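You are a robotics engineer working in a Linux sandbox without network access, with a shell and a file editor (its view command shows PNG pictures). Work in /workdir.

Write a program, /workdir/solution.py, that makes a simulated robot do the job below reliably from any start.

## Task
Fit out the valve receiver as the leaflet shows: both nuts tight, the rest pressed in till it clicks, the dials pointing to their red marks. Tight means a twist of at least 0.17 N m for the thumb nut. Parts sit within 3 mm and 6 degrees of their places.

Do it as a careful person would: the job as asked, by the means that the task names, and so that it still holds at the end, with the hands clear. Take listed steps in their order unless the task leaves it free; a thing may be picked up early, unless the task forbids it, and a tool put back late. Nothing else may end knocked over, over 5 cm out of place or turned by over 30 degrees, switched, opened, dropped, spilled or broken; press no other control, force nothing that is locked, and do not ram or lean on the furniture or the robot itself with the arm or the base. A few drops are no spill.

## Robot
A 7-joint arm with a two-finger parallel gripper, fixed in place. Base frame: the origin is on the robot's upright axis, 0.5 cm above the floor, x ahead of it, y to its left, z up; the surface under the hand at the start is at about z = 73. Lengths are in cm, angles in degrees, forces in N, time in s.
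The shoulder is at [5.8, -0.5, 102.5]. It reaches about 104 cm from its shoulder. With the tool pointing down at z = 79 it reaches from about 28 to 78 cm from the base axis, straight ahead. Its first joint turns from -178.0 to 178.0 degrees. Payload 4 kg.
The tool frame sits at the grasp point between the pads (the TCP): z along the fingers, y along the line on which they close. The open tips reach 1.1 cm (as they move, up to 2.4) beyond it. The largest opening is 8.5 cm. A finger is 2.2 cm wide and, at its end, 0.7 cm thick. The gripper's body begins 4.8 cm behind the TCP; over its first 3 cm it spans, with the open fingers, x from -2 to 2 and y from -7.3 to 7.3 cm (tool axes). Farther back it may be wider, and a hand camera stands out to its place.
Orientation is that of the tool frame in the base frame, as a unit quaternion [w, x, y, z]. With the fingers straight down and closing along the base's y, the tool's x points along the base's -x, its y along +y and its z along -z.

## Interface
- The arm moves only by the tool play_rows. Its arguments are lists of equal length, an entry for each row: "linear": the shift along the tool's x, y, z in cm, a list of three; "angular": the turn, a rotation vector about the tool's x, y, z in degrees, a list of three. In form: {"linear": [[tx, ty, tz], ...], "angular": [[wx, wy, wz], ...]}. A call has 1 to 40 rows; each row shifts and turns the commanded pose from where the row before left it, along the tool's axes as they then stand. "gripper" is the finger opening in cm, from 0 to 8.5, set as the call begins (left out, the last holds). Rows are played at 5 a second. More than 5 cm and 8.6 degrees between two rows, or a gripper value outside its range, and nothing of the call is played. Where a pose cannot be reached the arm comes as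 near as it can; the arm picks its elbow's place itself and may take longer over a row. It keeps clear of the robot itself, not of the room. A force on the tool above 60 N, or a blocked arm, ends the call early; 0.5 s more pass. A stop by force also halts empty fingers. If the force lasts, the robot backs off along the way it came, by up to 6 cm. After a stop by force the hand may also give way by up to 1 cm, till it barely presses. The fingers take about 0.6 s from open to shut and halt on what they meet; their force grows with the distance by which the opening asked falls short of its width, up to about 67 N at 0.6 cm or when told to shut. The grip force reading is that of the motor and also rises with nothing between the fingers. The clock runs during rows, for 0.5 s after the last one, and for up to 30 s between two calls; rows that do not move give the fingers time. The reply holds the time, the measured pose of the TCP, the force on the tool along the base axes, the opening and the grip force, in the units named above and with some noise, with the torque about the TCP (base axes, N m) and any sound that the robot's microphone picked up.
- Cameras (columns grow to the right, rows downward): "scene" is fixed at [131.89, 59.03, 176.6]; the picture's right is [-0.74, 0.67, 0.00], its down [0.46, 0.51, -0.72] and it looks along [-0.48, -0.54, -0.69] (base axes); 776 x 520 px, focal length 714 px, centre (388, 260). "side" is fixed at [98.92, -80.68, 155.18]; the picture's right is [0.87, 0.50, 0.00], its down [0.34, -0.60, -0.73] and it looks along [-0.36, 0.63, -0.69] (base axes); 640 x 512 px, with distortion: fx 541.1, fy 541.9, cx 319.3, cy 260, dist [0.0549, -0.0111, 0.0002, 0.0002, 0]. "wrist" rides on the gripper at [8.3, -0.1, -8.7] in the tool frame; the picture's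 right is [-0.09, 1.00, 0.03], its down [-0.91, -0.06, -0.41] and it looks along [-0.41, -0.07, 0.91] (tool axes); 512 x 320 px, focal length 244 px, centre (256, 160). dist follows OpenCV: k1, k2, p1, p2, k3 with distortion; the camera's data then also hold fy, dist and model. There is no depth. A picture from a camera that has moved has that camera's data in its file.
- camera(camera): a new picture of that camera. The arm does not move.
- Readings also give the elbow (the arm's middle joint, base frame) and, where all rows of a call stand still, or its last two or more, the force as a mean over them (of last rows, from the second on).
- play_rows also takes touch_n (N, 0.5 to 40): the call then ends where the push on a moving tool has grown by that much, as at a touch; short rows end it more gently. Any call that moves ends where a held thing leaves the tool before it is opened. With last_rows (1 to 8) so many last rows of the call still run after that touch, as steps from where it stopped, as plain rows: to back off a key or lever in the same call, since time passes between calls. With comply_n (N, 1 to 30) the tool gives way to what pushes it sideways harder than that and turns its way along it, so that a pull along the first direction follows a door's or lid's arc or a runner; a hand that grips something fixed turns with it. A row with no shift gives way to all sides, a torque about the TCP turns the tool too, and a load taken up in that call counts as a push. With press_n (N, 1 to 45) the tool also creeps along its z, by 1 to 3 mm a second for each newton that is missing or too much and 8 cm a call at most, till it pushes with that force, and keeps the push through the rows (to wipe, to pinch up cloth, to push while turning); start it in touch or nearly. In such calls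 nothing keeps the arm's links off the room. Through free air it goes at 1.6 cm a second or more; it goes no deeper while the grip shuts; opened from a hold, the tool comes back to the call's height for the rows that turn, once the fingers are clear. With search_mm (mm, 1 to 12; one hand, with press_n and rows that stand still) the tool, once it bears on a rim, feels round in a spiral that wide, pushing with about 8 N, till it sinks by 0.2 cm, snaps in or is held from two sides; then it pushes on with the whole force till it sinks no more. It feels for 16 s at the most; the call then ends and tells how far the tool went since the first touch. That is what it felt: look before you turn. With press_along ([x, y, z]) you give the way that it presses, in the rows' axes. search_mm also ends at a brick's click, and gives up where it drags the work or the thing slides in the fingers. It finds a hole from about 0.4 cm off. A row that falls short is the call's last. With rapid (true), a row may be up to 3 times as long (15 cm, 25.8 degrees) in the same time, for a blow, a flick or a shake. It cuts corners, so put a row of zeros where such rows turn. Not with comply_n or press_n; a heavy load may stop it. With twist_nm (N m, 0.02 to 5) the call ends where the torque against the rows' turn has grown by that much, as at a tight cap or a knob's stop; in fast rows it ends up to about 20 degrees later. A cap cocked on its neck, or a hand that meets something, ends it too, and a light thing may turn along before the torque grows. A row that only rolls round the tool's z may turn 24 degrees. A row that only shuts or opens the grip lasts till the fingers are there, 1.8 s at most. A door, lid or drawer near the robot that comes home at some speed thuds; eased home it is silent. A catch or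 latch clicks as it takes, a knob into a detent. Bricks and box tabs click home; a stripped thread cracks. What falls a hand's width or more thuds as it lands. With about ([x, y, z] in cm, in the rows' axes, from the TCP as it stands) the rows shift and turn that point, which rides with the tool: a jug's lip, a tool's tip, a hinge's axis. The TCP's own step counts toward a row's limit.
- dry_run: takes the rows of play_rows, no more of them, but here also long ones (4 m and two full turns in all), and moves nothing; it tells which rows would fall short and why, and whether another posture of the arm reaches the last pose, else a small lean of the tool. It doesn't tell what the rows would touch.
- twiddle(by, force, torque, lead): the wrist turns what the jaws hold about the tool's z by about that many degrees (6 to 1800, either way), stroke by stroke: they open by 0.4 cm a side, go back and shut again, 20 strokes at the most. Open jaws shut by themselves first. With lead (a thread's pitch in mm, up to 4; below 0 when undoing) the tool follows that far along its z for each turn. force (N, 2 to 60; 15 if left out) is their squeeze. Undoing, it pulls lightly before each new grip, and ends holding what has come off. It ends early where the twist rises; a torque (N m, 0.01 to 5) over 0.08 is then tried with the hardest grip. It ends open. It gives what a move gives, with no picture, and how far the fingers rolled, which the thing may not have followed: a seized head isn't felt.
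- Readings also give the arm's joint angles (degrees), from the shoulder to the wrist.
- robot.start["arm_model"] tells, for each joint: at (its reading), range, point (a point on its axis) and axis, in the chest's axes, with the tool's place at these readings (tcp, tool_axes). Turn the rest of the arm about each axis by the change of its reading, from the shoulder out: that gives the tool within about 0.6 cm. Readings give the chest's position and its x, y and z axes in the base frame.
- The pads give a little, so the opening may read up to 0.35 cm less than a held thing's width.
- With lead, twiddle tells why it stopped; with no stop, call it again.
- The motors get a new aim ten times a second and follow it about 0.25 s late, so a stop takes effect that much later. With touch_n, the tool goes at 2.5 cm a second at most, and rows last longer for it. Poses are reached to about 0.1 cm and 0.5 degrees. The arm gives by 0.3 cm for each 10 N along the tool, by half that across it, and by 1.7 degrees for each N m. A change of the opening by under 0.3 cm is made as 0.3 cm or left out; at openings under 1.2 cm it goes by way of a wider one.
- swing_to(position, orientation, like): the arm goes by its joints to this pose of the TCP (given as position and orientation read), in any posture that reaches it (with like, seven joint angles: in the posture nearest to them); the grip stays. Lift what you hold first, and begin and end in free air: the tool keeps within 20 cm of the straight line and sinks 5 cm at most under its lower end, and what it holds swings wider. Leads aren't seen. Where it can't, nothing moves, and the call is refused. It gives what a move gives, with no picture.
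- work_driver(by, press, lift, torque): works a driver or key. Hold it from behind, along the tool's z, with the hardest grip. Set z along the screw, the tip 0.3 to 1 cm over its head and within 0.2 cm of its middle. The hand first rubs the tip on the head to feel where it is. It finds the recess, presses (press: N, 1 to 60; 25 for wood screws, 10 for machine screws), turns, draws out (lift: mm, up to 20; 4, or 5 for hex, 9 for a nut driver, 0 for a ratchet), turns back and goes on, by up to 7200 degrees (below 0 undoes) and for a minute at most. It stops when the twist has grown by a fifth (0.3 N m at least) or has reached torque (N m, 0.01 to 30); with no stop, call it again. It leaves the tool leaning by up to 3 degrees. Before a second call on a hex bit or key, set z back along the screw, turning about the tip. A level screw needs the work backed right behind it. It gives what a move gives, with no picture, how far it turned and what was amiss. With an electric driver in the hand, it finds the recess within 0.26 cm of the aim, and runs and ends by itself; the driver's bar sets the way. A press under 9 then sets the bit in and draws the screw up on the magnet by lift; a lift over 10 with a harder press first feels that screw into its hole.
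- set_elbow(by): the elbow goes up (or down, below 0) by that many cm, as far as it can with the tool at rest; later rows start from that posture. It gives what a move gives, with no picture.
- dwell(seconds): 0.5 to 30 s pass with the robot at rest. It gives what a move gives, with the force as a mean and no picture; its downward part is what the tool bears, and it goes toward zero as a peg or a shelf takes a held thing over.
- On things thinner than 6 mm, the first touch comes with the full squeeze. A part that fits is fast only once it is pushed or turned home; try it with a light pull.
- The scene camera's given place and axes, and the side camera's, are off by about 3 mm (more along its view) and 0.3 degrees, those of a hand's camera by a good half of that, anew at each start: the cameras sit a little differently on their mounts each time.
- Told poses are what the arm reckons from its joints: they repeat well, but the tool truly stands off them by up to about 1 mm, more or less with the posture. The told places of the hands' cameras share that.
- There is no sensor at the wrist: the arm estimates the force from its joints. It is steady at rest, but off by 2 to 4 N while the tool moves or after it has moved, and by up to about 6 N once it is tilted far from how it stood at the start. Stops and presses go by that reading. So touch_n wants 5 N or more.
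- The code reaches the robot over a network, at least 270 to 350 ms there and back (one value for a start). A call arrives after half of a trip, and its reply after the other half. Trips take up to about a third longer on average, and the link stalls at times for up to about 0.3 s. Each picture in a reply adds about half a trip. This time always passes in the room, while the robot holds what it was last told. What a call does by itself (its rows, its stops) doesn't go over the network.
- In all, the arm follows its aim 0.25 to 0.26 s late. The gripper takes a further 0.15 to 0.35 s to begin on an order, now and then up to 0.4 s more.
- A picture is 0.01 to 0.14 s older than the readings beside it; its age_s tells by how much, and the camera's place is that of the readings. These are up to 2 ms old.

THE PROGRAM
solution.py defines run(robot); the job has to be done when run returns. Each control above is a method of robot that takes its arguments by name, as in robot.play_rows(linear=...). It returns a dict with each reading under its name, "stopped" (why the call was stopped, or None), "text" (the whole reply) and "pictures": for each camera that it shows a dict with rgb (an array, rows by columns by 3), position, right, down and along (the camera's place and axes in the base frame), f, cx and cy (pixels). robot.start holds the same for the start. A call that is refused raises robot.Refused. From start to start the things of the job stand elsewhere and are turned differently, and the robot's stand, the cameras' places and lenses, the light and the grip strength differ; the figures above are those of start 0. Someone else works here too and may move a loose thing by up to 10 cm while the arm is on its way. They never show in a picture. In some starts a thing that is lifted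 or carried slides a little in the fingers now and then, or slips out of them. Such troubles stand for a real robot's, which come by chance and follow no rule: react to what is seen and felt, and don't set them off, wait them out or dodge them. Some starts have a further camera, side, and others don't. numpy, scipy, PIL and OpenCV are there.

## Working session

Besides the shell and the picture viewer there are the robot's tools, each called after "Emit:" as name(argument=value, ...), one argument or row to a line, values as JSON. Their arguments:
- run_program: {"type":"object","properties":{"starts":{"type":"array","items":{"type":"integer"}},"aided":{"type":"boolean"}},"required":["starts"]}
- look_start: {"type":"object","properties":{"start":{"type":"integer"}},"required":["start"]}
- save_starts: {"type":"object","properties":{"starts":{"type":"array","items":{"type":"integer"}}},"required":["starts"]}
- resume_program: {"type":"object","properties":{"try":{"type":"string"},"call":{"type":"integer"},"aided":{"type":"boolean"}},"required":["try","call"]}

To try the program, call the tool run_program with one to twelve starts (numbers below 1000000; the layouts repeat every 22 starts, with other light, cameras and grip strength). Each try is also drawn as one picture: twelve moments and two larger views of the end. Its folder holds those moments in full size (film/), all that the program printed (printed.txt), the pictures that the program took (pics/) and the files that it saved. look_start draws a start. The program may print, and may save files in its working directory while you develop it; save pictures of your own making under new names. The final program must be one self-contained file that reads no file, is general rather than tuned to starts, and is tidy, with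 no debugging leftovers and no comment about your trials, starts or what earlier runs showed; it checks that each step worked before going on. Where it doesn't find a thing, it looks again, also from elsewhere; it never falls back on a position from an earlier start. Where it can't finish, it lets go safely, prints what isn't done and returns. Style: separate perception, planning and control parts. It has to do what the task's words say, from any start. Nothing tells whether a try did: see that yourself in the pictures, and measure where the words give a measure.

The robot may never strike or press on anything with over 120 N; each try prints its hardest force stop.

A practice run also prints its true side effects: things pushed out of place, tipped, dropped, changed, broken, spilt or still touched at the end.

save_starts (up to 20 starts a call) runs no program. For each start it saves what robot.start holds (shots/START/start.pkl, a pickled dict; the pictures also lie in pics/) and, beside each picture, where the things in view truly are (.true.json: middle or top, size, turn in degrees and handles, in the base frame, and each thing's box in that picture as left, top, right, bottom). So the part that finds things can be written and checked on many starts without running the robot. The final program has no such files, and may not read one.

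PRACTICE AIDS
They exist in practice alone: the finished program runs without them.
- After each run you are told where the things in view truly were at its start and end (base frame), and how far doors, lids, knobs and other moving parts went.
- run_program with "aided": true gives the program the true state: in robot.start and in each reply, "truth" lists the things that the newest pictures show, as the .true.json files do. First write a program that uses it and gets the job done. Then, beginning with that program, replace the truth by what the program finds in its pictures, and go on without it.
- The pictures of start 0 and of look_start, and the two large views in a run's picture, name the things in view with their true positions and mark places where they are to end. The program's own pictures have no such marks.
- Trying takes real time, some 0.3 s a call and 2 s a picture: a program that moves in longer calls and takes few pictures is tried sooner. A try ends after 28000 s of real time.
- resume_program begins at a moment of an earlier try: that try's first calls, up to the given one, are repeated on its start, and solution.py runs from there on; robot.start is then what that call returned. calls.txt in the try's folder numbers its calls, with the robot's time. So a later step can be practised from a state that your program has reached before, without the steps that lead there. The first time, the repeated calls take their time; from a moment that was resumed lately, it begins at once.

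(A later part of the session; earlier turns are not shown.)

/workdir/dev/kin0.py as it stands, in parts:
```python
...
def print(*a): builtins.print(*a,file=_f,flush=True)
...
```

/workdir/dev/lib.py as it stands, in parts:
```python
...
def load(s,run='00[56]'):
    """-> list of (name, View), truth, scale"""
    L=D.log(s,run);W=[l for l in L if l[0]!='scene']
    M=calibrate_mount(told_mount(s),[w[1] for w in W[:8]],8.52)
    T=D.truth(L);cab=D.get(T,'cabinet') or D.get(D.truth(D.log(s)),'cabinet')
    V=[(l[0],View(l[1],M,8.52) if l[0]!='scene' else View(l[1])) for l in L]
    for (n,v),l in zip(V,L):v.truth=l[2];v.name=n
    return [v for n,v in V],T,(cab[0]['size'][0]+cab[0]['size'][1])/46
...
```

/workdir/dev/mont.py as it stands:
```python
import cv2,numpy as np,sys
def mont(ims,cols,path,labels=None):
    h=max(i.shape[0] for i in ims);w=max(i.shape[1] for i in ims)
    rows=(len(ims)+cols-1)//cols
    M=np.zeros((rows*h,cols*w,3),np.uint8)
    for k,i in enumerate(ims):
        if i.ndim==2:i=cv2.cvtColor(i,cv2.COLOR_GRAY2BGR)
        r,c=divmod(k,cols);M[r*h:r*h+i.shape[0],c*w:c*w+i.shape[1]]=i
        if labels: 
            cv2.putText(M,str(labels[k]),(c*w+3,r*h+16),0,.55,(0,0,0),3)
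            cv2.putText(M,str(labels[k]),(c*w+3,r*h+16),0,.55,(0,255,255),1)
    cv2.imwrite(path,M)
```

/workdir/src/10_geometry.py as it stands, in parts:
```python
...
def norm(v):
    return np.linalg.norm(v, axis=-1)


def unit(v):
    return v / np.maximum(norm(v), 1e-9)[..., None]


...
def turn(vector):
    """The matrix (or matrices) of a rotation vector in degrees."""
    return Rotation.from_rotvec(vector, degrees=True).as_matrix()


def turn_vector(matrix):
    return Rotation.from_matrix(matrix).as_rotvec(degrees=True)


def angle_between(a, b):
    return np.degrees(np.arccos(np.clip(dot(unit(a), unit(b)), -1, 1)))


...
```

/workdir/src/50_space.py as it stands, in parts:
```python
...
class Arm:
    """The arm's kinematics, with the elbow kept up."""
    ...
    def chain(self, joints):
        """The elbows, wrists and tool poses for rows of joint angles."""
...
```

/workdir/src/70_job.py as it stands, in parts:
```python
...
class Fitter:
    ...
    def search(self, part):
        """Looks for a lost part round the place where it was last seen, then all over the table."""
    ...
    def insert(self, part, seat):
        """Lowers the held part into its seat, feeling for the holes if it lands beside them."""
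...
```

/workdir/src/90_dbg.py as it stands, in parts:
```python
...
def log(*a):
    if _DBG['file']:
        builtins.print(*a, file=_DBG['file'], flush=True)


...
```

```bash
cd /workdir && cat dev/lib.py dev/show.py && cat src/30_vision.py
```

```text
"""exec the src files into this module"""
import os
os.environ['OMP_NUM_THREADS']='1';os.environ['OPENBLAS_NUM_THREADS']='1'
import glob,sys,time,pickle
sys.path.insert(0,'/workdir/dev')
for _f in sorted(glob.glob('/workdir/src/*.py')): exec(compile(open(_f).read(),_f,'exec'))
import data as D
from mont import mont
def draw(view,items,k=2,centre=None,half=None,out=None,dots=False):
    """overlay (shape,pose) items; optional crop round a 3D centre"""
    if centre is not None:
        u=view.project(np.array(centre));h=half*view.focal/norm(centre-view.camera.t);k=out/2/h;off=out/2-k*u;size=(out,out)
    else: off=np.array([k/2-.5]*2);size=tuple(int(x*k) for x in view.size)
    im=cv2.warpAffine(view.rgb[...,::-1].copy(),np.array([[k,0,off[0]],[0,k,off[1]]]),size,flags=cv2.INTER_CUBIC)
    for n,(sh,po) in enumerate(items):
        P,S,M,C=sh.outline(po.inverse(view.camera.t));ok=view.shows(po(P))
        for a,b,o in zip(view.project(po(P-S*.25))*k+off,view.project(po(P+S*.25))*k+off,ok):
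            if max(abs(a).max(),abs(b).max())<5000:cv2.line(im,tuple((a*16).astype(int)),tuple((b*16).astype(int)),(255,0,255) if o else (0,255,0),1,cv2.LINE_AA,4)
    return im
def tool_of(r):
    q=r['orientation'];return Pose(Rotation.from_quat([q[1],q[2],q[3],q[0]]).as_matrix(),r['position'])
def told_mount(s):
    S=D.start(s);return tool_of(S).inverse@View(S['pictures']['wrist']).camera
_cache={}
def load(s,run='00[56]'):
    """-> list of (name, View), truth, scale"""
    L=D.log(s,run);W=[l for l in L if l[0]!='scene']
    M=calibrate_mount(told_mount(s),[w[1] for w in W[:8]],8.52)
    T=D.truth(L);cab=D.get(T,'cabinet') or D.get(D.truth(D.log(s)),'cabinet')
    V=[(l[0],View(l[1],M,8.52) if l[0]!='scene' else View(l[1])) for l in L]
    for (n,v),l in zip(V,L):v.truth=l[2];v.name=n
    return [v for n,v in V],T,(cab[0]['size'][0]+cab[0]['size'][1])/46
def param_fit(fn,par,inst,free=None,reaches=(3,2,2,1.5,1.5,1.2,1.2),scale_sd=1e-4,spacing=.25,damp=.15):
    """inst: list of [pose,views,scale]; par dict updated in place"""
    free=free or list(par)
    for reach in reaches:
        n=len(free);H=np.eye(n)/damp**2;g=np.zeros(n);sup=[]
        sh=Shape(fn(par),1,spacing);eps=1e-6
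        shs=[Shape(fn({**par,k:par[k]+eps}),1,spacing) for k in free]
        for x in shs:x.hides=lambda p,e:sh._last
        oh=sh.hides
        def hid(p,e): sh._last=oh(p,e);return sh._last
        sh.hides=hid
        back=[]
        for I in inst:
            pose,views,s=I;J=[];r=[];w=[];ll=0
            for v in views:
                eye=pose.inverse(v.camera.t)/s
                P,S,M,C=sh.outline(eye);keep=v.shows(pose(P*s))
                if keep.sum()<3:continue
                try:dP=np.stack([(x.outline(eye)[0]-P)/eps for x in shs],1)[keep]*s@pose.R.T
                except Exception as e:continue
                t=Tracing.__new__(Tracing);t.view=v;t.points=P[keep]*s;t.spans=S[keep]*s;t.trust=np.where(C[keep],.4,1);t.materials=M[keep]
                m,ra,le,cl=t.match(pose,reach);Q=pose(t.points)-pose.t
                J.append(np.c_[ra,np.radians(np.cross(Q,ra)),dot(ra,Q),dot(dP,ra[:,None])]);r.append(m)
                wd=max(.5*reach,.8);w.append(le*cl/(1+(m/wd)**2)**2/wd**2);ll+=le.sum()
            if not J:continue
            J=np.vstack(J);r=np.concatenate(r);w=np.concatenate(w);A=(J.T*w)@J;b=(J.T*w)@r;sup.append(w.sum()*wd**2/ll)
            A[:7,:7]+=np.diag(np.array([.3,.3,.3,3,3,3,scale_sd])**-2.);Ai=np.linalg.inv(A[:7,:7])
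            H+=A[7:,7:]-A[7:,:7]@Ai@A[:7,7:];g+=b[7:]-A[7:,:7]@Ai@b[:7];back.append((I,Ai,A[:7,7:],b[:7]))
        d=np.linalg.solve(H,g)
        for k,x in zip(free,d):par[k]+=x
        for I,Ai,B,b in back:
            x=Ai@(b-B@d);I[0]=Pose(turn(x[3:6])@I[0].R,I[0].t+x[:3]);I[2]*=1+x[6]
    print({k:round(float(par[k]),3) for k in par},'support',np.round(np.mean(sup),3))
def bench(s):
    d=pickle.load(open(f'/workdir/tmp/bench{s}.pkl','rb'));B=Bench();P=[p and Pose(*p) for p in d['poses']]
    B.board,B.cabinet,B.leaflet=P[:3];B.set_scale(d['scale']);B.cloth=d['cloth'];B.table_outline=d['table_outline']
    for p,q in zip(B.parts,P[3:]):p.pose=q
    B.headroom=0
    return B
def unplain(d):
    v=View.__new__(View);v.rgb=cv2.imdecode(d['rgb'],1);v.focal=d['f'];v.centre=d['centre'];v.camera=Pose(*d['camera']);v.opening=d['opening'];v.size=np.array(v.rgb.shape[1::-1]);v.votes={}
    if d['tool']:v.tool=Pose(*d['tool'])
    return v
def bench_of(d):
    B=Bench();P=[p and Pose(*p) for p in d['poses']]
    B.board,B.cabinet,B.leaflet=P[:3];B.set_scale(d['scale']);B.cloth=d['cloth'];B.table_outline=d['table_outline'];B.headroom=0
    for p,q,s in zip(B.parts,P[3:],d['seats']):p.pose=q;p.seat=s
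    return B
def records(run,s,name='views'):
    out=[]
    with open(f'/workdir/runs/{run:03d}_start{s}/{name}.pkl','rb') as f:
        while True:
            try:out.append(pickle.load(f))
            except EOFError:return out
def rec(run,s,n):
    r=[r for r in records(run,s) if r['name'].startswith(f'd{n:03d}')][0];B=bench_of(r['state'])
    return B,(B.parts[r['part']] if r['part'] is not None else None),[unplain(v) for v in r['views']],r
def starts_of(run):return sorted(int(d.split('start')[1]) for d in glob.glob(f'/workdir/runs/{run:03d}_start*'))
"""python dev/show.py RUN_START:n,n-m [more] -> tmp/a.png ; env W=tile size, C=columns"""
import sys,glob,cv2,os,numpy as np
W=int(os.environ.get('W',300));C=int(os.environ.get('C',4));ims=[]
for a in sys.argv[1:]:
    r,ns=a.split(':');run,st=r.split('_')
    for n in ns.split(','):
        lo,hi=(n.split('-')*2)[:2] if '-' in n else (n,n)
        for k in range(int(lo),int(hi)+1):
            for f in glob.glob(f'/workdir/runs/{int(run):03d}_start{st}/d{k:03d}_*.jpg'):
                im=cv2.imread(f)
                tiles=[im[:,j:j+400] for j in range(0,im.shape[1],400)] if im.shape[0]==400 else [np.pad(im[:,j:j+512],((96,96),(0,0),(0,0))) for j in range(0,im.shape[1],512)] if im.shape[0]==320 else [im]
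                for t in tiles:
                    t=cv2.resize(t,(W,W),interpolation=cv2.INTER_AREA);cv2.putText(t,st+':'+os.path.basename(f)[1:-4],(3,14),0,.45,(0,255,255),1,cv2.LINE_AA);ims.append(t)
C=min(C,len(ims));ims+=[ims[0]*0]*(-len(ims)%C)
cv2.imwrite('/workdir/tmp/a.png',np.vstack([np.hstack(ims[k:k+C]) for k in range(0,len(ims),C)]))

# ======================================================================================
# Perception: pictures, and the fitting of shapes to them
# ======================================================================================


@dataclass
class Mount:
    """The wrist camera's pose in the tool frame, as told and as calibrated."""
    told: Pose
    true: Pose


class View:
    """One picture together with the pose of its camera."""

    def __init__(self, picture, mount=None, opening=None):
        axes = Rotation.from_matrix(np.c_[picture["right"], picture["down"], picture["along"]])
        self.camera = Pose(axes.as_matrix(), picture["position"])
        self.opening = opening
        if mount:
            self.tool = self.camera @ mount.told.inverse
            self.camera = self.tool @ mount.true
        self.rgb = np.ascontiguousarray(picture["rgb"], np.uint8)
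        self.focal = picture["f"]
        self.centre = np.array([picture["cx"], picture["cy"]]) - 0.5
        self.size = np.array(self.rgb.shape[1::-1])
        self.votes = {}

    def from_tool(self):
        """The same picture with the tool frame as its world."""
        view = copy(self)
        view.camera, view.tool = self.tool.inverse @ self.camera, Pose()
        return view

    def project(self, points):
        local = self.camera.inverse(points)
        return self.centre + self.focal * local[..., :2] / np.maximum(local[..., 2:], 1.0)

    def on_plane(self, pixels, height):
        """Where the rays through these pixels meet a level plane."""
        rays = np.c_[(pixels - self.centre) / self.focal, np.ones(len(pixels))] @ self.camera.R.T
        return self.camera.t + rays * (height - self.camera.t[2]) / np.minimum(rays[:, 2:], -1e-3)

    def shows(self, points, border=3):
        """Whether points lie in the picture and not behind the fingers."""
        pixels = self.project(points)
        shown = ((pixels >= border) & (pixels < self.size - 1 - border)).all(-1)
        if self.opening is not None:
            between = np.abs(self.tool.inverse(points)[..., 1]) < self.opening / 2 - 0.1
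            column, row = np.moveaxis(np.clip(pixels, 0, self.size - 1).astype(int), -1, 0)
            shown &= between | ~self.finger_mask[row, column]
        return shown

    def shadow(self, clouds):
        """The pixels covered by the convex hulls of these clouds of points."""
        mask = np.zeros(self.rgb.shape[:2], np.uint8)
        for cloud in clouds:
            if (self.camera.inverse(cloud)[:, 2] > 1).any():
                cv2.fillConvexPoly(mask, cv2.convexHull(self.project(cloud).astype(np.int32)), 1)
        return mask

    @cached_property
    def finger_mask(self):
        blocks = [] if self.opening is None else finger_blocks(self.opening)
        return cv2.dilate(self.shadow(self.tool(corners(block)) for block in blocks), np.ones((7, 7))) > 0

    def uncovered(self, bodies, within=None):
        """Which cells of a map of votes show neither these placed shapes nor the fingers."""
        free = (self.shadow(pose(cloud) for shape, pose in bodies for cloud in shape.hulls) == 0) & ~self.finger_mask
        return np.pad(free if within is None else free & (self.shadow([within]) > 0), 1)

    @cached_property
    def tones(self):
        """Lightness and two colour differences, scaled so that equal steps are equally telling."""
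        red, green, blue = np.moveaxis((self.rgb.astype(np.float32) / 255 + 0.02) ** 0.75, -1, 0)
        tones = np.dstack([(red + green + blue) / 3, red - green, 0.7 * ((red + green) / 2 - blue)])
        return cv2.GaussianBlur(tones, (0, 0), 0.6)

    @cached_property
    def hsv(self):
        return cv2.split(cv2.cvtColor(cv2.GaussianBlur(self.rgb, (0, 0), 0.7), cv2.COLOR_RGB2HSV_FULL))

    @cached_property
    def table(self):
        """For each pixel, from 0 to 100, whether it has the wood colour that rules the picture's middle."""
        hue, saturation, value = (channel.astype(np.float32) for channel in self.hsv)
        chroma = np.dstack(cv2.polarToCart(saturation, hue * np.float32(np.pi / 128)))
        row, column = np.nonzero(cv2.erode(self.likeness("table") * ~self.finger_mask, np.ones((15, 15))) > 0.5)
        if len(row) < 4000:
            return np.zeros(hue.shape, np.uint8)
        pick = even_picks(np.exp(-0.5 * (norm(np.c_[column, row] - self.centre) / 80) ** 2), 2000)
        samples, bright = chroma[row[pick], column[pick]], value[row[pick], column[pick]]
        near = norm(samples - np.median(samples, 0)) < 40
        for _ in range(4):
            distance = norm(samples - samples[near].mean(0))
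            near = distance <= max(20, np.percentile(distance, 20))
        whiten = np.linalg.cholesky(np.linalg.inv(np.cov(samples[near].T) + 16 * np.eye(2))).astype(np.float32)
        alike = np.clip(2.2 - norm((chroma - samples[near].mean(0)) @ whiten) / 2, 0, 1)
        return (100 * alike * np.interp(value / np.median(bright[near]), [0.3, 0.55, 1.15, 1.4], [0, 1, 1, 0])).astype(np.uint8)

    @cached_property
    def edge_votes(self):
        """For eight directions and each pixel, from 0 to 100, whether an edge runs that way close by."""
        across, down = (cv2.Sobel(self.tones, -1, *order, scale=1 / 8) for order in ((1, 0), (0, 1)))
        xx, yy, xy = dot(across, across), dot(down, down), dot(across, down)
        votes = []
        for angle in np.arange(8) * np.pi / 4:
            bias = float(np.cos(angle)) * (yy - xx) / 2 - float(np.sin(angle)) * xy
            strength = np.maximum(np.sqrt(np.abs((xx + yy) / 2 + bias)) - np.sqrt(np.abs((xx + yy) / 2 - bias)) - 0.006, 0)
            clarity = cv2.GaussianBlur(100 * strength / (strength + 0.03), (0, 0), 0.7)
            votes.append(np.pad(np.where(self.finger_mask, 0, clarity).astype(np.uint8), 1))
        return np.array(votes)

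    def likeness(self, material):
        """For each pixel, from 0 to 1, whether it has this material's colour."""
        steps, best = np.arange(256, dtype=np.float32), 0
        for hue, saturation, value in COLOURS[material]:
            beyond = [(np.abs(wrap(steps * 360 / 256 - sum(hue) / 2)) - (hue[1] - hue[0]) / 2) / 8]
            beyond += [np.maximum(low - steps / 255, steps / 255 - high) / 0.12 for low, high in (saturation, value)]
            h, s, v = (cv2.LUT(channel, np.clip(1 - excess, 0, 1)) for channel, excess in zip(self.hsv, beyond))
            best = np.maximum(best, h * s * v)
        return best

    def vote(self, material):
        """For each pixel, from -100 to 100, whether it speaks for this material; 0 where nothing is seen."""
        if material not in self.votes:
            vote = cv2.GaussianBlur(self.likeness(material) * (200 - self.table * np.float32(1.2)) - 100, (0, 0), 0.8)
            self.votes[material] = np.pad(np.where(self.finger_mask, 0, vote).astype(np.int8), 1)
        return self.votes[material]

    def cells(self, pixels):
        """The rows and columns of pixels in a map of votes."""
        return tuple(np.clip(pixels[..., k] + 1.5, 0, self.size[k] + 1).astype(int) for k in (1, 0))

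    def nearest_edges(self, pixels, normals, reach):
        """Along each normal, the distance to the most likely edge and how clear it is (0 to 1)."""
        step = max(0.5, reach / 6)
        offsets = np.arange(-14, 15) * step
        lines = pixels[:, None] + normals[:, None] * offsets[:, None]
        aside = normals[:, None, ::-1] * [0.6, -0.6]
        one, other = (cv2.remap(self.tones, (lines + shift).astype(np.float32), None, cv2.INTER_CUBIC,
                                borderMode=cv2.BORDER_REPLICATE) for shift in (aside, -aside))
        middle = (one + other) / 2
        slope = norm(middle[:, 2:] - middle[:, :-2]) / min(2 * step, 2.0)
        skew = norm(one - other)[:, 2:-2] / 1.2
        before, here, after = slope[:, :-2], slope[:, 1:-1], slope[:, 2:]
        strength = np.maximum(here - 1.5 * skew - 0.002, 0) * ((here >= before) & (here > after))
        clarity = strength / (strength + 0.02)
        best = np.argmax(clarity * np.exp(-0.5 * (offsets[2:-2] / reach) ** 2), 1)
        pick = np.arange(len(best)), best
        bend = np.minimum(before[pick] + after[pick] - 2 * here[pick], -1e-9)
        return offsets[best + 2] + step * np.clip((before[pick] - after[pick]) / (2 * bend), -1, 1), clarity[pick]


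class Tracing:
    """The edges of a shape that one view should show, and their match with the picture."""

    def __init__(self, shape, pose, view, screens=()):
        points, spans, materials, crease = shape.outline(pose.inverse(view.camera.t))
        keep = view.shows(pose(points))
        for screen, placed in screens:
            keep &= ~screen.hides(placed.inverse(pose(points)), placed.inverse(view.camera.t))
        self.view, self.points, self.spans = view, points[keep], spans[keep]
        self.materials, self.share = materials[keep], keep.sum() / (len(keep) + 1e-9)
        self.trust = np.where(crease[keep], 0.4, 1.0)

    def match(self, pose, reach):
        """Pixel distances to the picture's edges, their change with a shift, lengths and clarity."""
        view, placed = self.view, pose(self.points)
        pixels = view.project(placed)
        along = view.project(pose(self.points + self.spans)) - pixels
        normals = unit(along)[:, ::-1] * [-1, 1]
        misses, clarity = view.nearest_edges(pixels, normals, reach)
        local = view.camera.inverse(placed)
        inward = -dot(normals, local[:, :2]) / local[:, 2]
        rates = np.c_[normals, inward] @ view.camera.R.T * view.focal / local[:, 2:]
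        return misses, rates, np.minimum(norm(along), 6) * self.trust, clarity

    def evidence(self, pose):
        """How much more of the outline lies on edges than chance gives, relative to its rim's length."""
        misses, _, lengths, clarity = self.match(pose, 1.5)
        pixels = self.view.project(pose(self.points))
        crowding = np.maximum(1 - norm(pixels[:, None] - pixels) / 3, 0) @ lengths / np.maximum(lengths, 3)
        rim = cv2.arcLength(cv2.convexHull(pixels.astype(np.float32)), True)
        return lengths / np.maximum(crowding, 1) @ (clarity / (1 + (misses / 1.2) ** 2) ** 2 - 0.2) / (rim + 5)

    def contrast(self, pose):
        """From -1 to 1, how well each material's colour ends where its outline does."""
        pixels = self.view.project(pose(self.points))
        along = self.view.project(pose(self.points + self.spans)) - pixels
        outward, total = unit(along)[:, ::-1] * [-2, 2], 0.0
        lengths = norm(along) * (self.trust == 1) * (self.materials != "hole")
        for material in set(self.materials) - {"hole"}:
            vote, own = self.view.vote(material), self.materials == material
            inner, outer = (vote[self.view.cells(pixels[own] + side * outward[own])] / 200 for side in (-1, 1))
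            total += lengths[own] @ (inner - outer)
        return total / (lengths.sum() + 5)


@dataclass
class Fit:
    """A fitted pose, the share of edges that the pictures bear out, and what stays uncertain."""
    pose: Pose
    support: float
    doubt: np.ndarray
    growth: float


def fit_edges(shape, pose, views, doubt, reaches=(5, 4, 3, 2, 1.5, 1.2), screens=(), frame=None):
    """Moves a shape until its edges lie on those in the views.

    doubt is how far the given pose may be off: shifts along and turns about the axes of frame
    (the shape's own if left out) and, if given, its relative size. reaches are search widths in pixels.
    """
    frame = frame or Pose(pose.R, pose(shape.middle))
    prior = np.diag(np.r_[doubt, 1e-5][:7] ** -2.0)
    moved, information, support = np.zeros(7), prior, 0.0
    for reach in reaches:
        tracings = [t for t in (Tracing(shape, pose, view, screens) for view in views) if len(t.points)]
        if not tracings:
            break
        grown = Pose(pose.R * (1 + moved[6]), pose.t)
        misses, rates, lengths, clarity = map(np.concatenate, zip(*(t.match(grown, reach) for t in tracings)))
        points = grown(np.vstack([t.points for t in tracings]))
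        slopes = np.c_[rates @ frame.R, np.radians(np.cross(points - frame.t, rates) @ frame.R),
                       dot(rates, points - pose.t)]
        step = np.zeros(7)
        for width in np.geomspace(1.5 * reach, max(0.4 * reach, 0.8), 5):
            agreement = clarity / (1 + ((misses - slopes @ step) / width) ** 2) ** 2
            weighted = slopes.T * (lengths * agreement / width ** 2)
            information = weighted @ slopes + prior
            step = np.linalg.solve(information, weighted @ misses - prior @ moved)
        moved += step
        pose = pose.turned(turn(frame.R @ step[3:6]), frame.t).shifted(frame.R @ step[:3])
        frame = frame.shifted(frame.R @ step[:3])
        support = lengths @ agreement / (lengths.sum() + 10)
    return Fit(pose, support, np.sqrt(np.diag(np.linalg.inv(information)))[:6], 1 + moved[6])


def rough_scores(shape, rotations, middles, views):
    """How well the views' colours (-1 to 1) and edges (0 to 1) suit a shape, for many placements."""
    points, labels, names = shape.patches
    colours, edges = np.zeros((2, len(middles)))
    for view in views:
        side = np.argmax(np.einsum("kij,ki->kj", rotations, view.camera.t - middles) @ DIRECTIONS.T, 1)
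        turned = (np.swapaxes(rotations, 1, 2) @ view.camera.R).astype(np.float32)
        origins = view.camera.inverse(middles - rotations @ shape.middle).astype(np.float32)
        local = np.concatenate([shape.sketches[side], points[side]], 1) @ turned + origins[:, None]
        pixels = view.centre + view.focal * local[..., :2] / np.maximum(local[..., 2:], 0.1)
        starts, ends, inner = np.split(pixels, [SKETCH, 2 * SKETCH], 1)
        colours += np.array([view.vote(name) for name in names])[(labels[side], *view.cells(inner))].mean(1)
        run = np.rint(np.arctan2(*(ends - starts).T[::-1]).T * 8 / np.pi).astype(int) % 8
        edges += view.edge_votes[(run, *view.cells(starts))].mean(1)
    return np.array([colours, edges]) / 100 / max(len(views), 1)


def fit_roughly(shape, seeds, views, shift, angle, give_up=-1.0):
    """The best score near the seed poses and its pose, by a narrowing random search."""
    random = np.random.default_rng(0)
    rotations, middles = np.array([seed.R for seed in seeds]), np.array([seed(shape.middle) for seed in seeds])
    heights = middles[:, 2]
    for spread, survivors in zip(0.72 ** np.arange(7), (12, 8, 5, 3, 2, 1, 1)):
        brood = max(150 // len(middles), 3)
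        parents = np.repeat(np.arange(len(middles)), brood)
        noise = random.normal(size=(len(parents), 6)) * spread * (np.arange(len(parents)) % brood > 0)[:, None]
        rotations = turn(noise[:, 3:] * angle) @ rotations[parents]
        middles, heights = middles[parents] + noise[:, :3] * shift, heights[parents]
        scores = [0.5, 1] @ rough_scores(shape, rotations, middles, views) - 0.03 * (middles[:, 2] - heights) ** 2
        best = scores.reshape(-1, brood).argmax(1) + np.arange(0, len(parents), brood)
        best = best[np.argsort(-scores[best])[:survivors]]
        rotations, middles, heights = rotations[best], middles[best], heights[best]
        if scores[best[0]] < give_up:
            break
    return scores[best[0]], Pose(rotations[0], middles[0]) @ Pose(t=-shape.middle)


def calibrate_mount(told, pictures, opening):
    """The wrist camera's true pose in the tool frame, from where its pictures show the pads."""
    view = View(pictures[0])
    view.camera = told
    view.rgb = np.sqrt(255 * np.mean([picture["rgb"] for picture in pictures], 0))
    pads = Shape(pad_solids(opening))
    fits = [fit_edges(pads, Pose(t=shift), [view], [0.3] * 3 + [0.17] * 3, (6, 5, 4, 3, 2, 1.5, 1),
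                      frame=Pose(t=told.t)) for shift in product((-0.2, 0.2), repeat=3)]
    return Mount(told, max(fits, key=lambda fit: fit.support).pose.inverse @ told)
```

```bash
cd /workdir && W=330 C=5 python dev/show.py 9_1:93-97 9_18:87-90 && python -c "
from PIL import Image; print(Image.open('/workdir/tmp/a.png').size)"
```

```text
(1650, 990)
```

View /workdir/tmp/a.png

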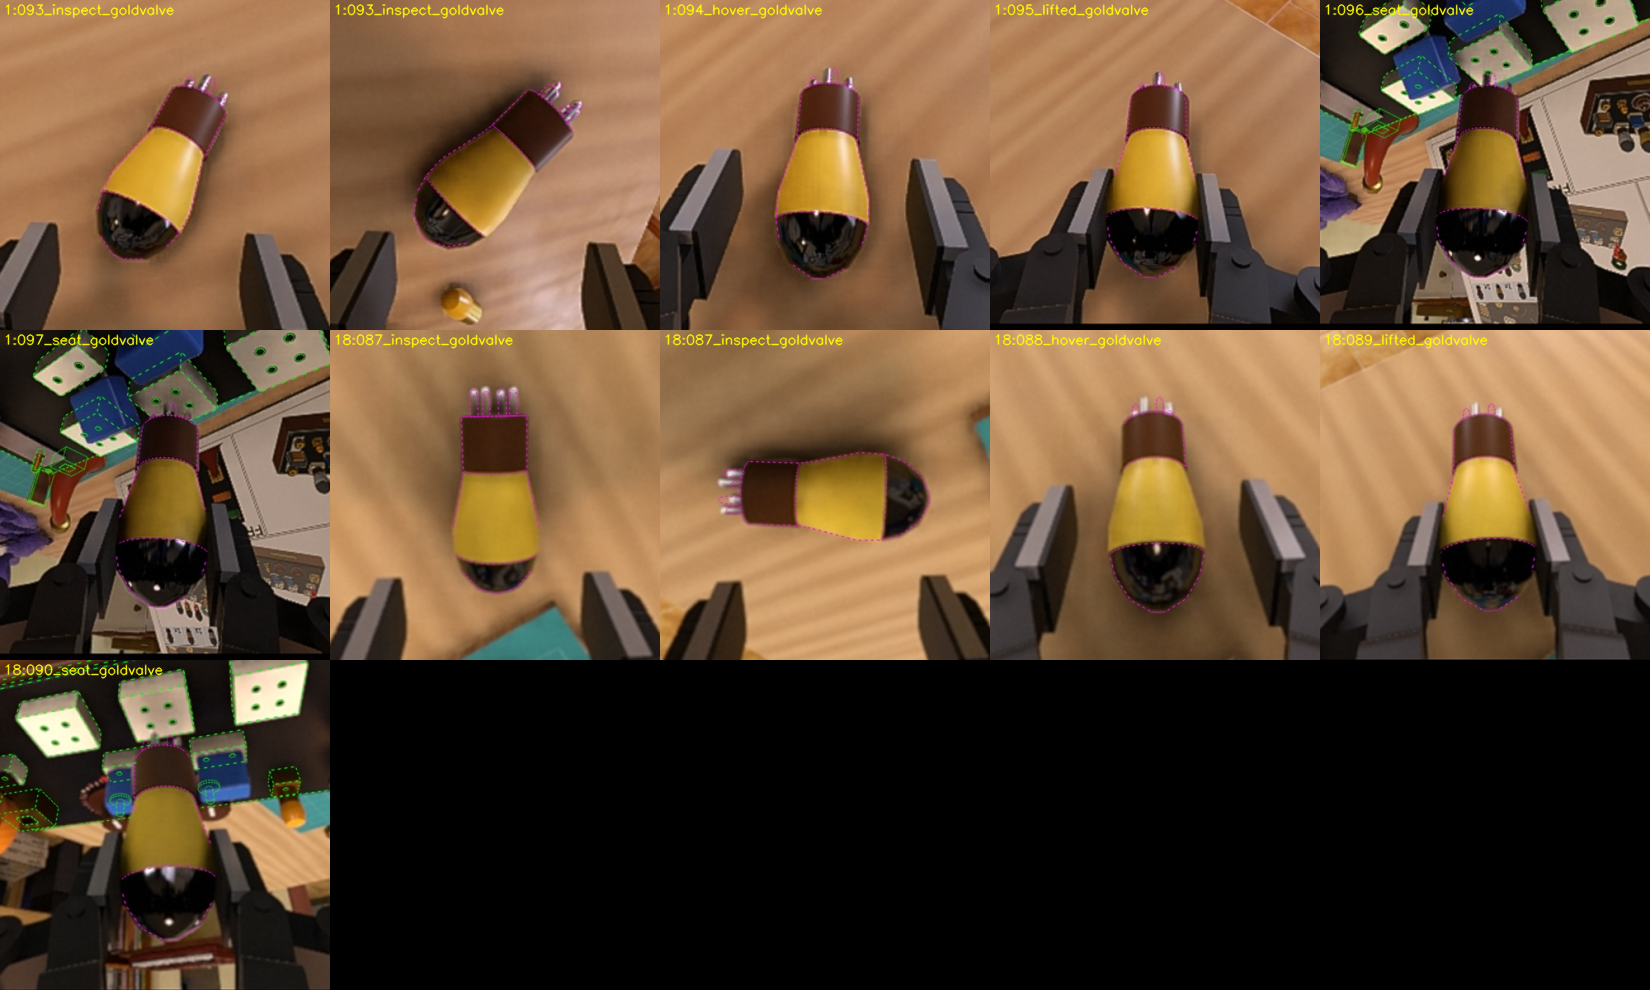

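```bash
cd /workdir && cat > dev/track.py <<'EOF'
import sys,pickle,numpy as np
def records(run,s):
    with open(f'/workdir/runs/{run:03d}_start{s}/views.pkl','rb') as f:
        while True:
            try:yield pickle.load(f)
            except EOFError:return
for a in sys.argv[1:]:
    run,s=map(int,a.split('_'));last={};out=[]
    for r in records(run,s):
        for t in r['truth'] or []:
            for k in ('cabinet','leaflet','board','shirt'):
                if k in t['name']:
                    c=np.r_[t['centre'],t['yaw']/4]
                    if k in last and np.linalg.norm(c-last[k])>0.6: out.append(f"{r['name']} {k} {np.round((c-last[k])*[1,1,1,4],1).tolist()}");last[k]=c
                    last.setdefault(k,c)
    print(a,'; '.join(out))
EOF
python dev/track.py 9_1 9_3 9_8 9_10 9_14 9_18 9_2; grep -h search_mm runs/009_start*/log.txt | sed -E "s/.*'stopped': '([^']*)'.*/\1/; s/.*search_mm.*/(none)/; s/[0-9.]+/N/g" | cut -c1-150 | sort | uniq -c
```

```text
     44 (none)
     26 stopped in row N: it sank and bears again, or is held from two sides
      1 stopped in row N: the arm was blockedTraceback (most recent call last):
  File "/workdir/dev/track.py", line 13, in <module>
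    c=np.r_[t['centre'],t['yaw']/4]
                        ~^^^^^^^
KeyError: 'yaw'
```

```bash
cd /workdir && sed -i "s/t\['yaw'\]\/4/t.get('yaw',0)\/4/" dev/track.py && python dev/track.py 9_1 9_3 9_8 9_10 9_14 9_18 9_2; grep -h search_mm runs/009_start*/log.txt | grep -v "it sank and" | sed -E "s/.* q \[[^]]*\]//; s/[0-9.]+/N/g; s/-N/N/g" | cut -c1-250 | sort | uniq -c; grep -h -B3 -A2 search_mm runs/009_start2/log.txt | tail -14 | cut -c1-330
```

```text
9_1 d059_in_pilotlight cabinet [0.0, -0.8, 0.0, -3.0]; d092_in_goldvalve cabinet [0.1, 0.4, 0.0, -4.0]; d110_in_redvalve cabinet [-0.3, -0.5, 0.0, -1.0]; d121_in_redvalve cabinet [0.0, -0.9, 0.0, 0.0]
9_3 d053_inspect_pilotlight cabinet [-1.1, -0.5, 0.0, -1.0]; d053_inspect_pilotlight board [-0.9, -0.2, 0.0, -2.0]; d130_in_silvervalve cabinet [0.1, 0.2, 0.0, -4.0]
9_8 d114_in_redvalve cabinet [0.5, 0.4, 0.0, 1.0]; d119_inspect_silvervalve cabinet [-0.6, -0.2, 0.0, 0.0]; d134_inspect_horn leaflet [-0.5, -0.7, 0.0, 1.0]; d138_search_horn cabinet [-1.1, -5.6, 0.0, 10.0]; d140_search_horn shirt [-0.3, -0.6, -0.8, 0.0]; d143_inspect_horn board [0.2, -1.0, 0.0, 0.0]; d144_hover_horn leaflet [1.0, -1.0, 0.0, -3.0]
9_10 
9_14 d135_inspect_horn cabinet [9.0, -6.3, 0.0, -19.0]; d135_inspect_horn board [6.4, -3.9, 0.0, -3.0]; d137_inspect_horn cabinet [-2.4, 0.0, 0.0, 6.0]
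9_18 
9_2 d013_done_transformer cabinet [0.6, -0.1, 0.0, 0.0]; d021_inspect_condenser cabinet [0.7, 0.2, 0.0, 0.0]
      1  {'stopped': 'stopped in row N: the arm was blocked', 'the wrist leant on something, up to N N': '', 'hardest press of base, trunk or arm so far': 'N N', 'stops so far': N}
      6  {'the tool went since the first touch': [N, N, N], 'hardest press of base, trunk or arm so far': 'N N', 'stops so far': N}
     15  {'the tool went since the first touch': [N, N, N], 'stops so far': N}
     23  {'the tool went since the first touch': [N, N, N]}
--
   . 320 631.4 play_ {'n': 19, 'd': [0.03, -0.02, 1.75], 'touch_n': 6} p [66.48, -10.91, 84.02] F [1.8, -0.1, -0.6] T [0.09, 0.33, -0.08] g 2.72 51.6 q [-10, 56, 0, 56, 1, 74, 10] {'stopped': 'stopped in row 7: the force on the tool changed by as much as was asked', 'stops so far': 1}
touched [-0.02 -0.04  1.3 ] [ 0.1  -0.19 -0.15]
d044_stuck_dial q 0.17 true-est [ 0.02  0.01 -0.04] tilt 5/2 yaw -14.0/76
   . 322 649.3 play_ {'n': 10, 'd': [0.0, 0.0, 0.0], 'press_n': 10, 'search_mm': 3} p [66.31, -10.69, 83.85] F [1.72, -0.09, 6.11] T [0.13, 0.18, -0.18] g 2.72 51.7 q [-9, 55, 1, 57, 1, 72, 9] {'the tool went since the first touch': [-0.21, 0.22, -0.12], 'stops so far': 1}
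searched [0.13 0.14 1.12] [-0.46  0.15 -1.4 ]
d045_in_dial q 0.06 true-est [-0.02  0.    0.03] tilt 0/2 yaw -15.0/75
--
   . 330 659.5 play_ {'n': 19, 'd': [0.23, -0.07, 1.72], 'touch_n': 6} p [66.71, -10.85, 83.92] F [1.5, -1.4, -2.6] T [0.24, 0.28, -0.15] g 2.72 51.5 q [-9, 59, 1, 49, 1, 80, 10] {'stopped': 'stopped in row 11: the force on the tool changed by as much as was asked', 'stops so far': 1}
touched [ 0.05 -0.15  1.27] [-0.62 -0.16  0.11]
d048_stuck_dial q 0.12 true-est [-0.01 -0.04  0.01] tilt 3/1 yaw -14.0/76
   . 332 677.6 play_ {'n': 10, 'd': [0.0, 0.0, 0.0], 'press_n': 10, 'search_mm': 3} p [66.83, -10.46, 83.87] F [1.53, -0.07, 6.2] T [-0.04, 0.09, -0.04] g 2.72 51.8 q [-9, 59, 1, 49, 1, 80, 9] {'the tool went since the first touch': [0.04, 0.38, -0.05], 'stops so far': 1}
searched [ 0.45 -0.18  1.22] [-0.87 -0.09 -0.23]
d049_in_dial q 0.15 true-est [-0.03 -0.03 -0.04] tilt 1/1 yaw -14.0/76
```

```bash
cd /workdir && grep -n -E "leant|struck|knock|blocked" runs/009_start*/log.txt | cut -c1-420; echo; grep -B14 -m1 d135_inspect runs/009_start14/log.txt | cut -c1-260; echo; grep -B12 -m1 d053_inspect runs/009_start3/log.txt | cut -c1-260
```

```text
runs/009_start18/log.txt:609:   . 444 932.2 play_ {'n': 6, 'd': [0.03, 0.08, -0.02], 'press_n': 45} p [74.59, -15.36, 85.06] F [3.61, 0.06, 41.78] T [-0.03, -0.37, -0.04] g 4.13 65.5 q [-20, 64, 22, 47, -56, 79, -68] {'stopped': 'stopped in row 6: the arm was blocked', 'heard': 'snap', 'stops so far': 1}
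runs/009_start2/log.txt:116:   . 102 180.0 play_ {'n': 6, 'd': [-0.17, 0.1, -0.12], 'press_n': 45} p [81.8, -10.84, 82.6] F [-7.71, -2.61, 41.18] T [0.14, 0.13, 0.11] g 3.13 51.4 q [-4, 54, 3, 74, 10, 17, -17] {'stopped': 'stopped in row 6: the arm was blocked', 'stops so far': 1}
runs/009_start3/log.txt:72:   . 55 108.0 play_ {'n': 6, 'd': [-0.04, -0.05, -0.0], 'press_n': 45} p [76.42, -1.71, 82.19] F [0.54, 1.17, 40.77] T [0.45, 0.3, -0.17] g 3.08 30.8 q [-3, 68, -3, 33, 0, 79, 45] {'stopped': 'stopped in row 6: the arm was blocked', 'stops so far': 1}
runs/009_start8/log.txt:573:   . 423 947.2 play_ {'n': 4, 'd': [1.63, -0.17, 1.02]} p [63.75, 1.28, 87.7] F [-2.8, -2.3, -0.9] T [0.06, 0.0, 0.45] g 4.1 96.6 q [-19, 41, -28, 129, 164, 45, 19] {'stopped': 'stopped in row 4: the arm was blocked (hand on something outside)', 'the wrist leant on something, up to 52 N': '', 'hardest press of base, trunk or arm so far': '37 N', 'stops so far': 1}
runs/009_start8/log.txt:577:   . 425 949.1 play_ {'n': 4, 'd': [1.73, -0.47, 0.74]} p [63.83, 1.06, 87.92] F [-2.5, -0.4, -0.5] T [-0.05, 0.02, 0.22] g 4.1 96.4 q [-19, 41, -28, 130, 164, 46, 19] {'stopped': 'stopped in row 2: the arm was blocked (hand on something outside)', 'the wrist leant on something, up to 32 N': '', 'hardest press of base, trunk or arm so far': '37 N', 'stops so far': 2}
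runs/009_start8/log.txt:579:   . 426 950.4 play_ {'n': 25, 'd': [3.35, -0.45, 1.47], 'touch_n': 6} p [64.33, 0.96, 89.06] F [0.8, -0.2, -0.6] T [-0.06, 0.14, 0.18] g 4.1 96.8 q [-19, 41, -28, 130, 165, 48, 18] {'stopped': 'stopped in row 3: the arm was blocked (hand on something outside)', 'the wrist leant on something, up to 58 N': '', 'hardest press of base, trunk or arm so far': '57 N', 'stops so far': 3}
runs/009_start8/log.txt:582:   . 428 952.4 play_ {'n': 10, 'd': [0.0, 0.0, 0.0], 'press_n': 10, 'search_mm': 3} p [64.67, 0.94, 89.36] F [-0.89, -0.19, -0.32] T [-0.01, 0.11, 0.16] g 4.1 96.6 q [-19, 42, -28, 130, 165, 50, 18] {'stopped': 'stopped in row 3: the arm was blocked', 'the wrist leant on something, up to 48 N': '', 'hardest press of base, trunk or arm so far': '57 N', 'stops so far': 4}
runs/009_start8/log.txt:585:   . 430 954.6 play_ {'n': 4, 'd': [-2.58, 0.26, -1.51]} p [64.69, 0.92, 92.34] F [-0.7, -1.3, 0.1] T [-0.09, 0.15, 0.29] g 4.1 96.3 q [-20, 36, -29, 129, 162, 43, 19] {'the wrist leant on something, up to 23 N': '', 'hardest press of base, trunk or arm so far': '57 N', 'stops so far': 4}

   . swing_to REFUSED it found no way there; nothing moved
SWING REFUSED [ 29.  40.   0.  87.  39.  23. -44.] [ 41.  27.   0. 120. 108. -46. -39.] [23.35 43.71 91.97]
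   . 678 1488.5 play_ {'n': 22, 'd': [10.66, -54.9, -8.25]} p [23.44, 43.77, 92.2] F [1.6, 2.2, -1.4] T [-0.11, 0.28, 0.22] g 3.28 85.2 q [-6, 65, -87, 119, 60, 31, 19] 
   . 679 1491.0 play_ {'n': 7, 'd': [-8.66, -1.24, 8.55]} p [23.23, 43.66, 79.89] F [-0.5, 2.0, 1.0] T [-0.41, -0.04, -0.04] g 3.28 83.9 q [2, 67, -61, 122, 86, 9, 4] 
   . 680 1493.4 play_ {'n': 8, 'd': [-2.05, -0.13, 2.0], 'touch_n': 7} p [23.34, 43.73, 77.03] F [0.9, 0.5, 0.7] T [-0.17, 0.22, 0.14] g 3.28 84.5 q [2, 73, -62, 122, 101, 12, -6] 
   . 681 1495.0 play_ {'n': 2, 'd': [0.0, 0.0, 0.0], 'gripper': 5.2} p [23.37, 43.72, 77.03] F [1.12, 0.07, 0.91] T [-0.2, 0.16, 0.05] g 5.25 0.1 q [2, 74, -62, 122, 103, 13, -8] 
   . 682 1496.7 play_ {'n': 4, 'd': [2.13, 0.0, -2.11]} p [23.12, 43.46, 80.03] F [0.2, 1.9, -1.2] T [-0.29, 0.11, -0.14] g 5.21 0.1 q [0, 70, -66, 123, 92, 14, 0] 
== horn attempt 0 call 682 t 1497 cpu 75 wall 2242
   . 683 1499.5 play_ {'n': 9, 'd': [18.39, 2.55, -18.21]} p [23.19, 43.64, 105.97] F [0.5, 2.4, 0.5] T [-0.36, 0.01, 0.0] g 5.21 0.1 q [-8, 60, -107, 107, 47, 50, 21] 
   . 684 1503.0 swing {} p [43.71, 43.82, 82.98] F [-0.4, 2.8, -0.7] T [-0.54, 0.12, 0.04] g 5.21 0.0 q [16, 57, -51, 79, 32, 55, -26] 
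   . 685 1506.5 swing {} p [67.98, 34.5, 88.76] F [0.9, 0.1, 0.8] T [-0.16, 0.19, 0.03] g 5.21 0.1 q [37, 54, 0, 53, 21, 62, -75] 
   . 687 1510.2 swing {} p [71.47, 28.78, 91.85] F [1.9, 0.9, -0.4] T [-0.22, 0.33, 0.04] g 5.25 0.1 q [15, 56, 0, 44, -23, 72, -100] 
   . 688 1511.4 play_ {'n': 2, 'd': [1.24, 0.12, 2.75]} p [71.5, 28.62, 88.77] F [0.3, 2.4, 0.4] T [-0.31, 0.14, 0.1] g 5.21 0.0 q [14, 57, 0, 47, -23, 68, -98] 
refit -0.32 search 0.44 board z 74.36
d135_inspect_horn q 0.44 true-est [ 0.08 -0.08 -0.14] tilt 0/0 yaw 42.0/-49

eased [ 0.03 -0.01  0.15] [-0.83 -0.05  0.19] [-0.5  -0.22  4.01]
   . 346 709.2 play_ {'n': 2, 'd': [0.0, 0.0, 0.0], 'gripper': 4.6} p [71.27, -11.91, 82.71] F [-0.82, -0.51, 0.87] T [-0.01, -0.21, -0.05] g 4.55 0.2 q [-16, 66, -2, 38, -10, 82, 120] {'stops so far': 1}
   . 347 710.6 play_ {'n': 3, 'd': [0.66, 0.0, -2.93]} p [71.26, -11.86, 85.8] F [-0.7, -1.0, -1.4] T [0.25, -0.06, -0.04] g 4.55 0.0 q [-16, 64, -2, 35, -9, 86, 119] {'stops so far': 1}
cabinet [ 0.03  0.02 -0.03] [ 0.46 -0.01 -0.02] support 0.44
d052_done_dial q 0.50 true-est [-0.04 -0.05  0.21] tilt 0/0 yaw 43.0/133
== pilot light attempt 0 call 348 t 711 cpu 30 wall 1131
   . 349 713.3 play_ {'n': 2, 'd': [0.66, 0.05, -2.93]} p [71.26, -11.8, 88.72] F [-1.4, -0.2, -1.5] T [0.13, -0.01, -0.29] g 4.55 0.1 q [-16, 63, -3, 32, -9, 90, 118] {'stops so far': 1}
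   . 350 715.5 swing {} p [58.83, -41.86, 82.65] F [12.9, 12.1, 7.0] T [0.1, -0.16, 0.33] g 4.69 3.6 q [-44, 70, -2, 28, -9, 89, 108] {'stops so far': 1}
   . 351 716.5 play_ {'n': 1, 'd': [-1.4, -0.62, 0.33]} p [56.79, -43.77, 81.99] F [4.2, -1.8, 5.3] T [0.12, -0.24, -0.08] g 4.69 3.0 q [-45, 70, 0, 28, -8, 89, 106] {'stops so far': 1}
   . 353 722.8 swing {} p [54.17, -40.29, 80.6] F [1.4, 1.4, -0.4] T [0.34, 0.22, -0.11] g 4.55 0.0 q [-54, 49, 1, 104, -101, 34, 59] {'stops so far': 1}
neighbour red valve 0.72
refit -0.46 search 0.00 board z 74.43
d053_inspect_pilotlight not found
```

```bash
cd /workdir && cat > dev/swings.py <<'EOF'
import re,sys;sys.path.insert(0,'dev')
from lib import *
A=Arm({'chest position':[0,0,102.5]});rows=[]
for f in sorted(glob.glob(f'runs/{sys.argv[1]}_start*/log.txt')):
    q=None
    for l in open(f):
        if l.startswith('SWING REF'):
            a,b,_=[np.array(x.split(),float) for x in re.findall(r'\[([^]]*)\]',l)];rows.append((0,a,b,held))
        m=re.search(r' g ([\d.]+) ([-\d.]+) q \[([^]]*)\]',l)
        if m:
            n=np.array(m[3].split(','),float)
            if ' swing ' in l: rows.append((1,q,n,held))
            q=n;held=float(m[2])>10
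ok=np.array([r[0] for r in rows]);held=np.array([r[3] for r in rows])
print('free',ok[~held].sum(),(~held).sum(),'held',ok[held].sum(),held.sum())
out=[]
for o,a,b,h in rows:
    if h or not o:
        T=A.chain(np.linspace(a,b,21))[2];up=T[0].R[2];tilt=angle_between(T.R[:,2],up)
        out.append((round(tilt.max()-tilt[-1]),round(tilt.max()),round(tilt[-1]),o,int(h)))
out.sort();print(' '.join(f"{a}/{c}{'' if o else 'X'}{'' if h else 'f'}" for a,b,c,o,h in out))
EOF
python dev/swings.py 009
```

```text
Traceback (most recent call last):
  File "/workdir/dev/swings.py", line 12, in <module>
    if ' swing ' in l: rows.append((1,q,n,held))
                                          ^^^^
NameError: name 'held' is not defined. Did you mean: 'help'?
```

```bash
cd /workdir && sed -i 's/    q=None$/    q=None;held=False/' dev/swings.py && python dev/swings.py 009
```

```text
free 668 668 held 213 249
0/0 0/0 0/0 0/0 0/0 0/0 0/0 0/1 0/1 0/1 0/1 0/1 0/1 0/1 0/1 0/1 0/1 0/1 0/1 0/1 0/1 0/1 0/1 0/1 0/1 0/1 0/1 0/1 0/1 0/1 0/1 0/1 0/1 0/1 0/1 0/1 0/1 0/2 0/2 0/2 0/2 0/2 0/2 0/2 0/2 0/2 0/2 0/2 0/2 0/2 0/3 0/3 0/3 0/3 0/3 0/3 0/3 0/4 0/5 0/7 0/9X 0/11X 0/13 0/13 0/14 0/14 0/14 0/14 0/14 0/15X 0/15 0/15 0/15 0/15 0/15 0/15 0/15 0/15 0/15 0/15 0/15 0/16X 0/16 0/16 0/18X 0/18 0/18 0/21 0/22 0/23X 0/23 0/24 0/26X 0/26 0/26X 0/27 0/27 0/28 0/29X 0/29 0/29 0/29 0/30 0/31 0/31 0/31 0/32 0/32 0/32 0/32 0/32 0/32 0/32 0/32 0/32 0/32 0/33X 0/33 0/33 0/34X 0/34 0/36 0/37 0/37 0/38 0/38 0/39X 0/39 0/40 0/40 0/40 0/41X 0/41 0/41 0/41 0/41 0/41 0/42 0/42 0/42 0/43 0/44 0/45 0/45 0/46 0/47 0/47 0/47 0/48 0/48 0/48 0/48 0/49 0/49 0/49 0/50 0/50 0/52 0/53 0/53 0/54 0/54 0/55X 0/55 0/59 0/59 0/62 0/64 0/64 0/67 0/68 0/69X 0/69 0/70X 0/70 0/70 0/71X 0/77 0/79 0/79 0/80 0/81 0/81 0/82X 0/82 0/82 0/83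 0/83 0/84X 0/84 0/84 0/84 0/84 0/84 0/84 0/84 0/84 0/84 0/84 0/85X 0/85 0/85 0/85 0/85 0/85 0/85 0/85 0/86 0/89X 0/89X 0/89 0/90 0/90X 0/91 0/92X 0/93X 0/104X 1/0 1/0 1/1 1/4 1/7 1/23X 1/25 1/87X 1/94 2/1 2/2 2/14X 2/14X 2/92X 3/1 3/2 3/3 3/9X 4/3 4/81X 6/2 6/9X 7/22 9/3 10/15 13/4 14/1 17/2X 17/15 19/1 32/4 93/1X
```

```bash
cd /workdir && cat >> dev/swings.py <<'EOF'
F=[];Y=[]
for o,a,b,h in rows:
    if h:
        T=A.chain(np.linspace(a,b,21))[2];ln=angle_between(T.axis,-Z);up=T.R[:,2]
        tot=norm(turn_vector(T[0].R.T@T[-1].R));path=sum(norm(turn_vector(T[k].R.T@T[k+1].R)) for k in range(20))
        sl=[T[0].R@turn(turn_vector(T[0].R.T@T[-1].R)*k/20) for k in range(21)]
        dev=max(norm(turn_vector(sl[k].T@T[k].R)) for k in range(21));tdev=max(angle_between(sl[k][2],up[k]) for k in range(21))
        F.append(dict(z0=T.t[0,2],z1=T.t[-1,2],zmin=T.t[:,2].min(),sink=T.t[[0,-1],2].min()-T.t[:,2].min(),lean=ln.max(),leanover=ln.max()-ln[[0,-1]].max(),tot=tot,path=path,dev=dev,tdev=tdev,dq=np.abs(a-b).max(),dq5=abs(a-b)[4],dq7=abs(a-b)[6],q6=-abs(b[5]),q5=abs(b[4]),q4=b[3],dist=norm(T.t[0]-T.t[-1]),off=norm(T.t-np.linspace(T.t[0],T.t[-1],21)).max()));Y.append(o)
Y=np.array(Y)
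for k in F[0]:
    x=np.array([f[k] for f in F]);print(k,'ok',np.percentile(x[Y==1],[0,10,50,90,100]).round(),'ref',np.percentile(x[Y==0],[0,10,50,90,100]).round())
EOF
sed -i 's/^out.sort.*//' dev/swings.py; python dev/swings.py 009
```

```text
free 668 668 held 213 249
z0 ok [ 79.  81.  88.  96. 116.] ref [ 79.  82.  90.  98. 108.]
z1 ok [ 79.  82.  89.  99. 116.] ref [ 80.  85.  91.  98. 106.]
zmin ok [79. 80. 86. 90. 95.] ref [ 79.  80.  87.  94. 106.]
sink ok [0. 0. 0. 1. 3.] ref [0. 0. 0. 1. 2.]
lean ok [ 0.  3. 34. 54. 81.] ref [24. 47. 55. 63. 89.]
leanover ok [0. 0. 0. 0. 1.] ref [0. 0. 0. 8. 9.]
tot ok [  0.   6.  57. 147. 179.] ref [  1.  47. 103. 155. 174.]
path ok [  0.   6.  59. 162. 260.] ref [ 36.  60. 111. 173. 361.]
dev ok [  0.   0.   4.  19. 180.] ref [  4.   8.  14.  28. 180.]
tdev ok [ 0.  0.  3. 14. 81.] ref [ 4.  6. 13. 23. 93.]
dq ok [  0.  16.  58. 152. 250.] ref [ 44.  66.  82. 170. 212.]
dq5 ok [  0.   1.  18.  77. 105.] ref [  4.  19.  64.  76. 192.]
dq7 ok [  0.   2.  26. 152. 250.] ref [  4.  11.  52. 156. 212.]
q6 ok [-113.  -96.  -64.  -24.   -2.] ref [-94. -82. -32. -11.   0.]
q5 ok [  0.   1.  21.  57. 140.] ref [ 21.  30.  70. 134. 167.]
q4 ok [ 15.  34.  68. 102. 126.] ref [ 30.  47.  88. 125. 135.]
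dist ok [ 0.  5. 21. 49. 64.] ref [ 4. 16. 35. 49. 54.]
off ok [ 0.  0.  3.  8. 13.] ref [ 3.  5. 10. 13. 14.]
```

```bash
cd /workdir && cat >> dev/swings.py <<'EOF'
print()
G=[]
for o,a,b,h in rows:
    if h:
        T=A.chain(np.linspace(a,b,21))[2];up=T.R[:,2]
        det=(angle_between(up,up[0])+angle_between(up,up[-1])).max()-angle_between(up[0],up[-1])
        lin=angle_between(up,np.linspace(up[0],up[-1],21)).max()
        arc=unit(np.linspace(up[0],up[-1],200));geo=max(angle_between(arc,u).min() for u in up)
        G.append((det,lin,geo))
G=np.array(G)
for k in range(3):print(np.sort(G[Y==1,k])[-14:].round(),np.sort(G[Y==0,k])[:14].round())
EOF
python dev/swings.py 009 | tail -3
```

```text
[22. 23. 26. 27. 27. 29. 29. 30. 31. 31. 32. 40. 50. 65.] [0. 1. 1. 2. 2. 2. 2. 3. 3. 4. 4. 4. 5. 8.]
[21. 23. 23. 32. 33. 35. 35. 38. 39. 43. 43. 43. 44. 48.] [ 5.  8.  8.  9.  9.  9.  9. 10. 10. 10. 10. 10. 11. 11.]
[20. 20. 23. 31. 33. 33. 35. 38. 38. 42. 42. 43. 44. 47.] [1. 4. 4. 4. 4. 5. 6. 6. 6. 7. 7. 8. 8. 9.]
```

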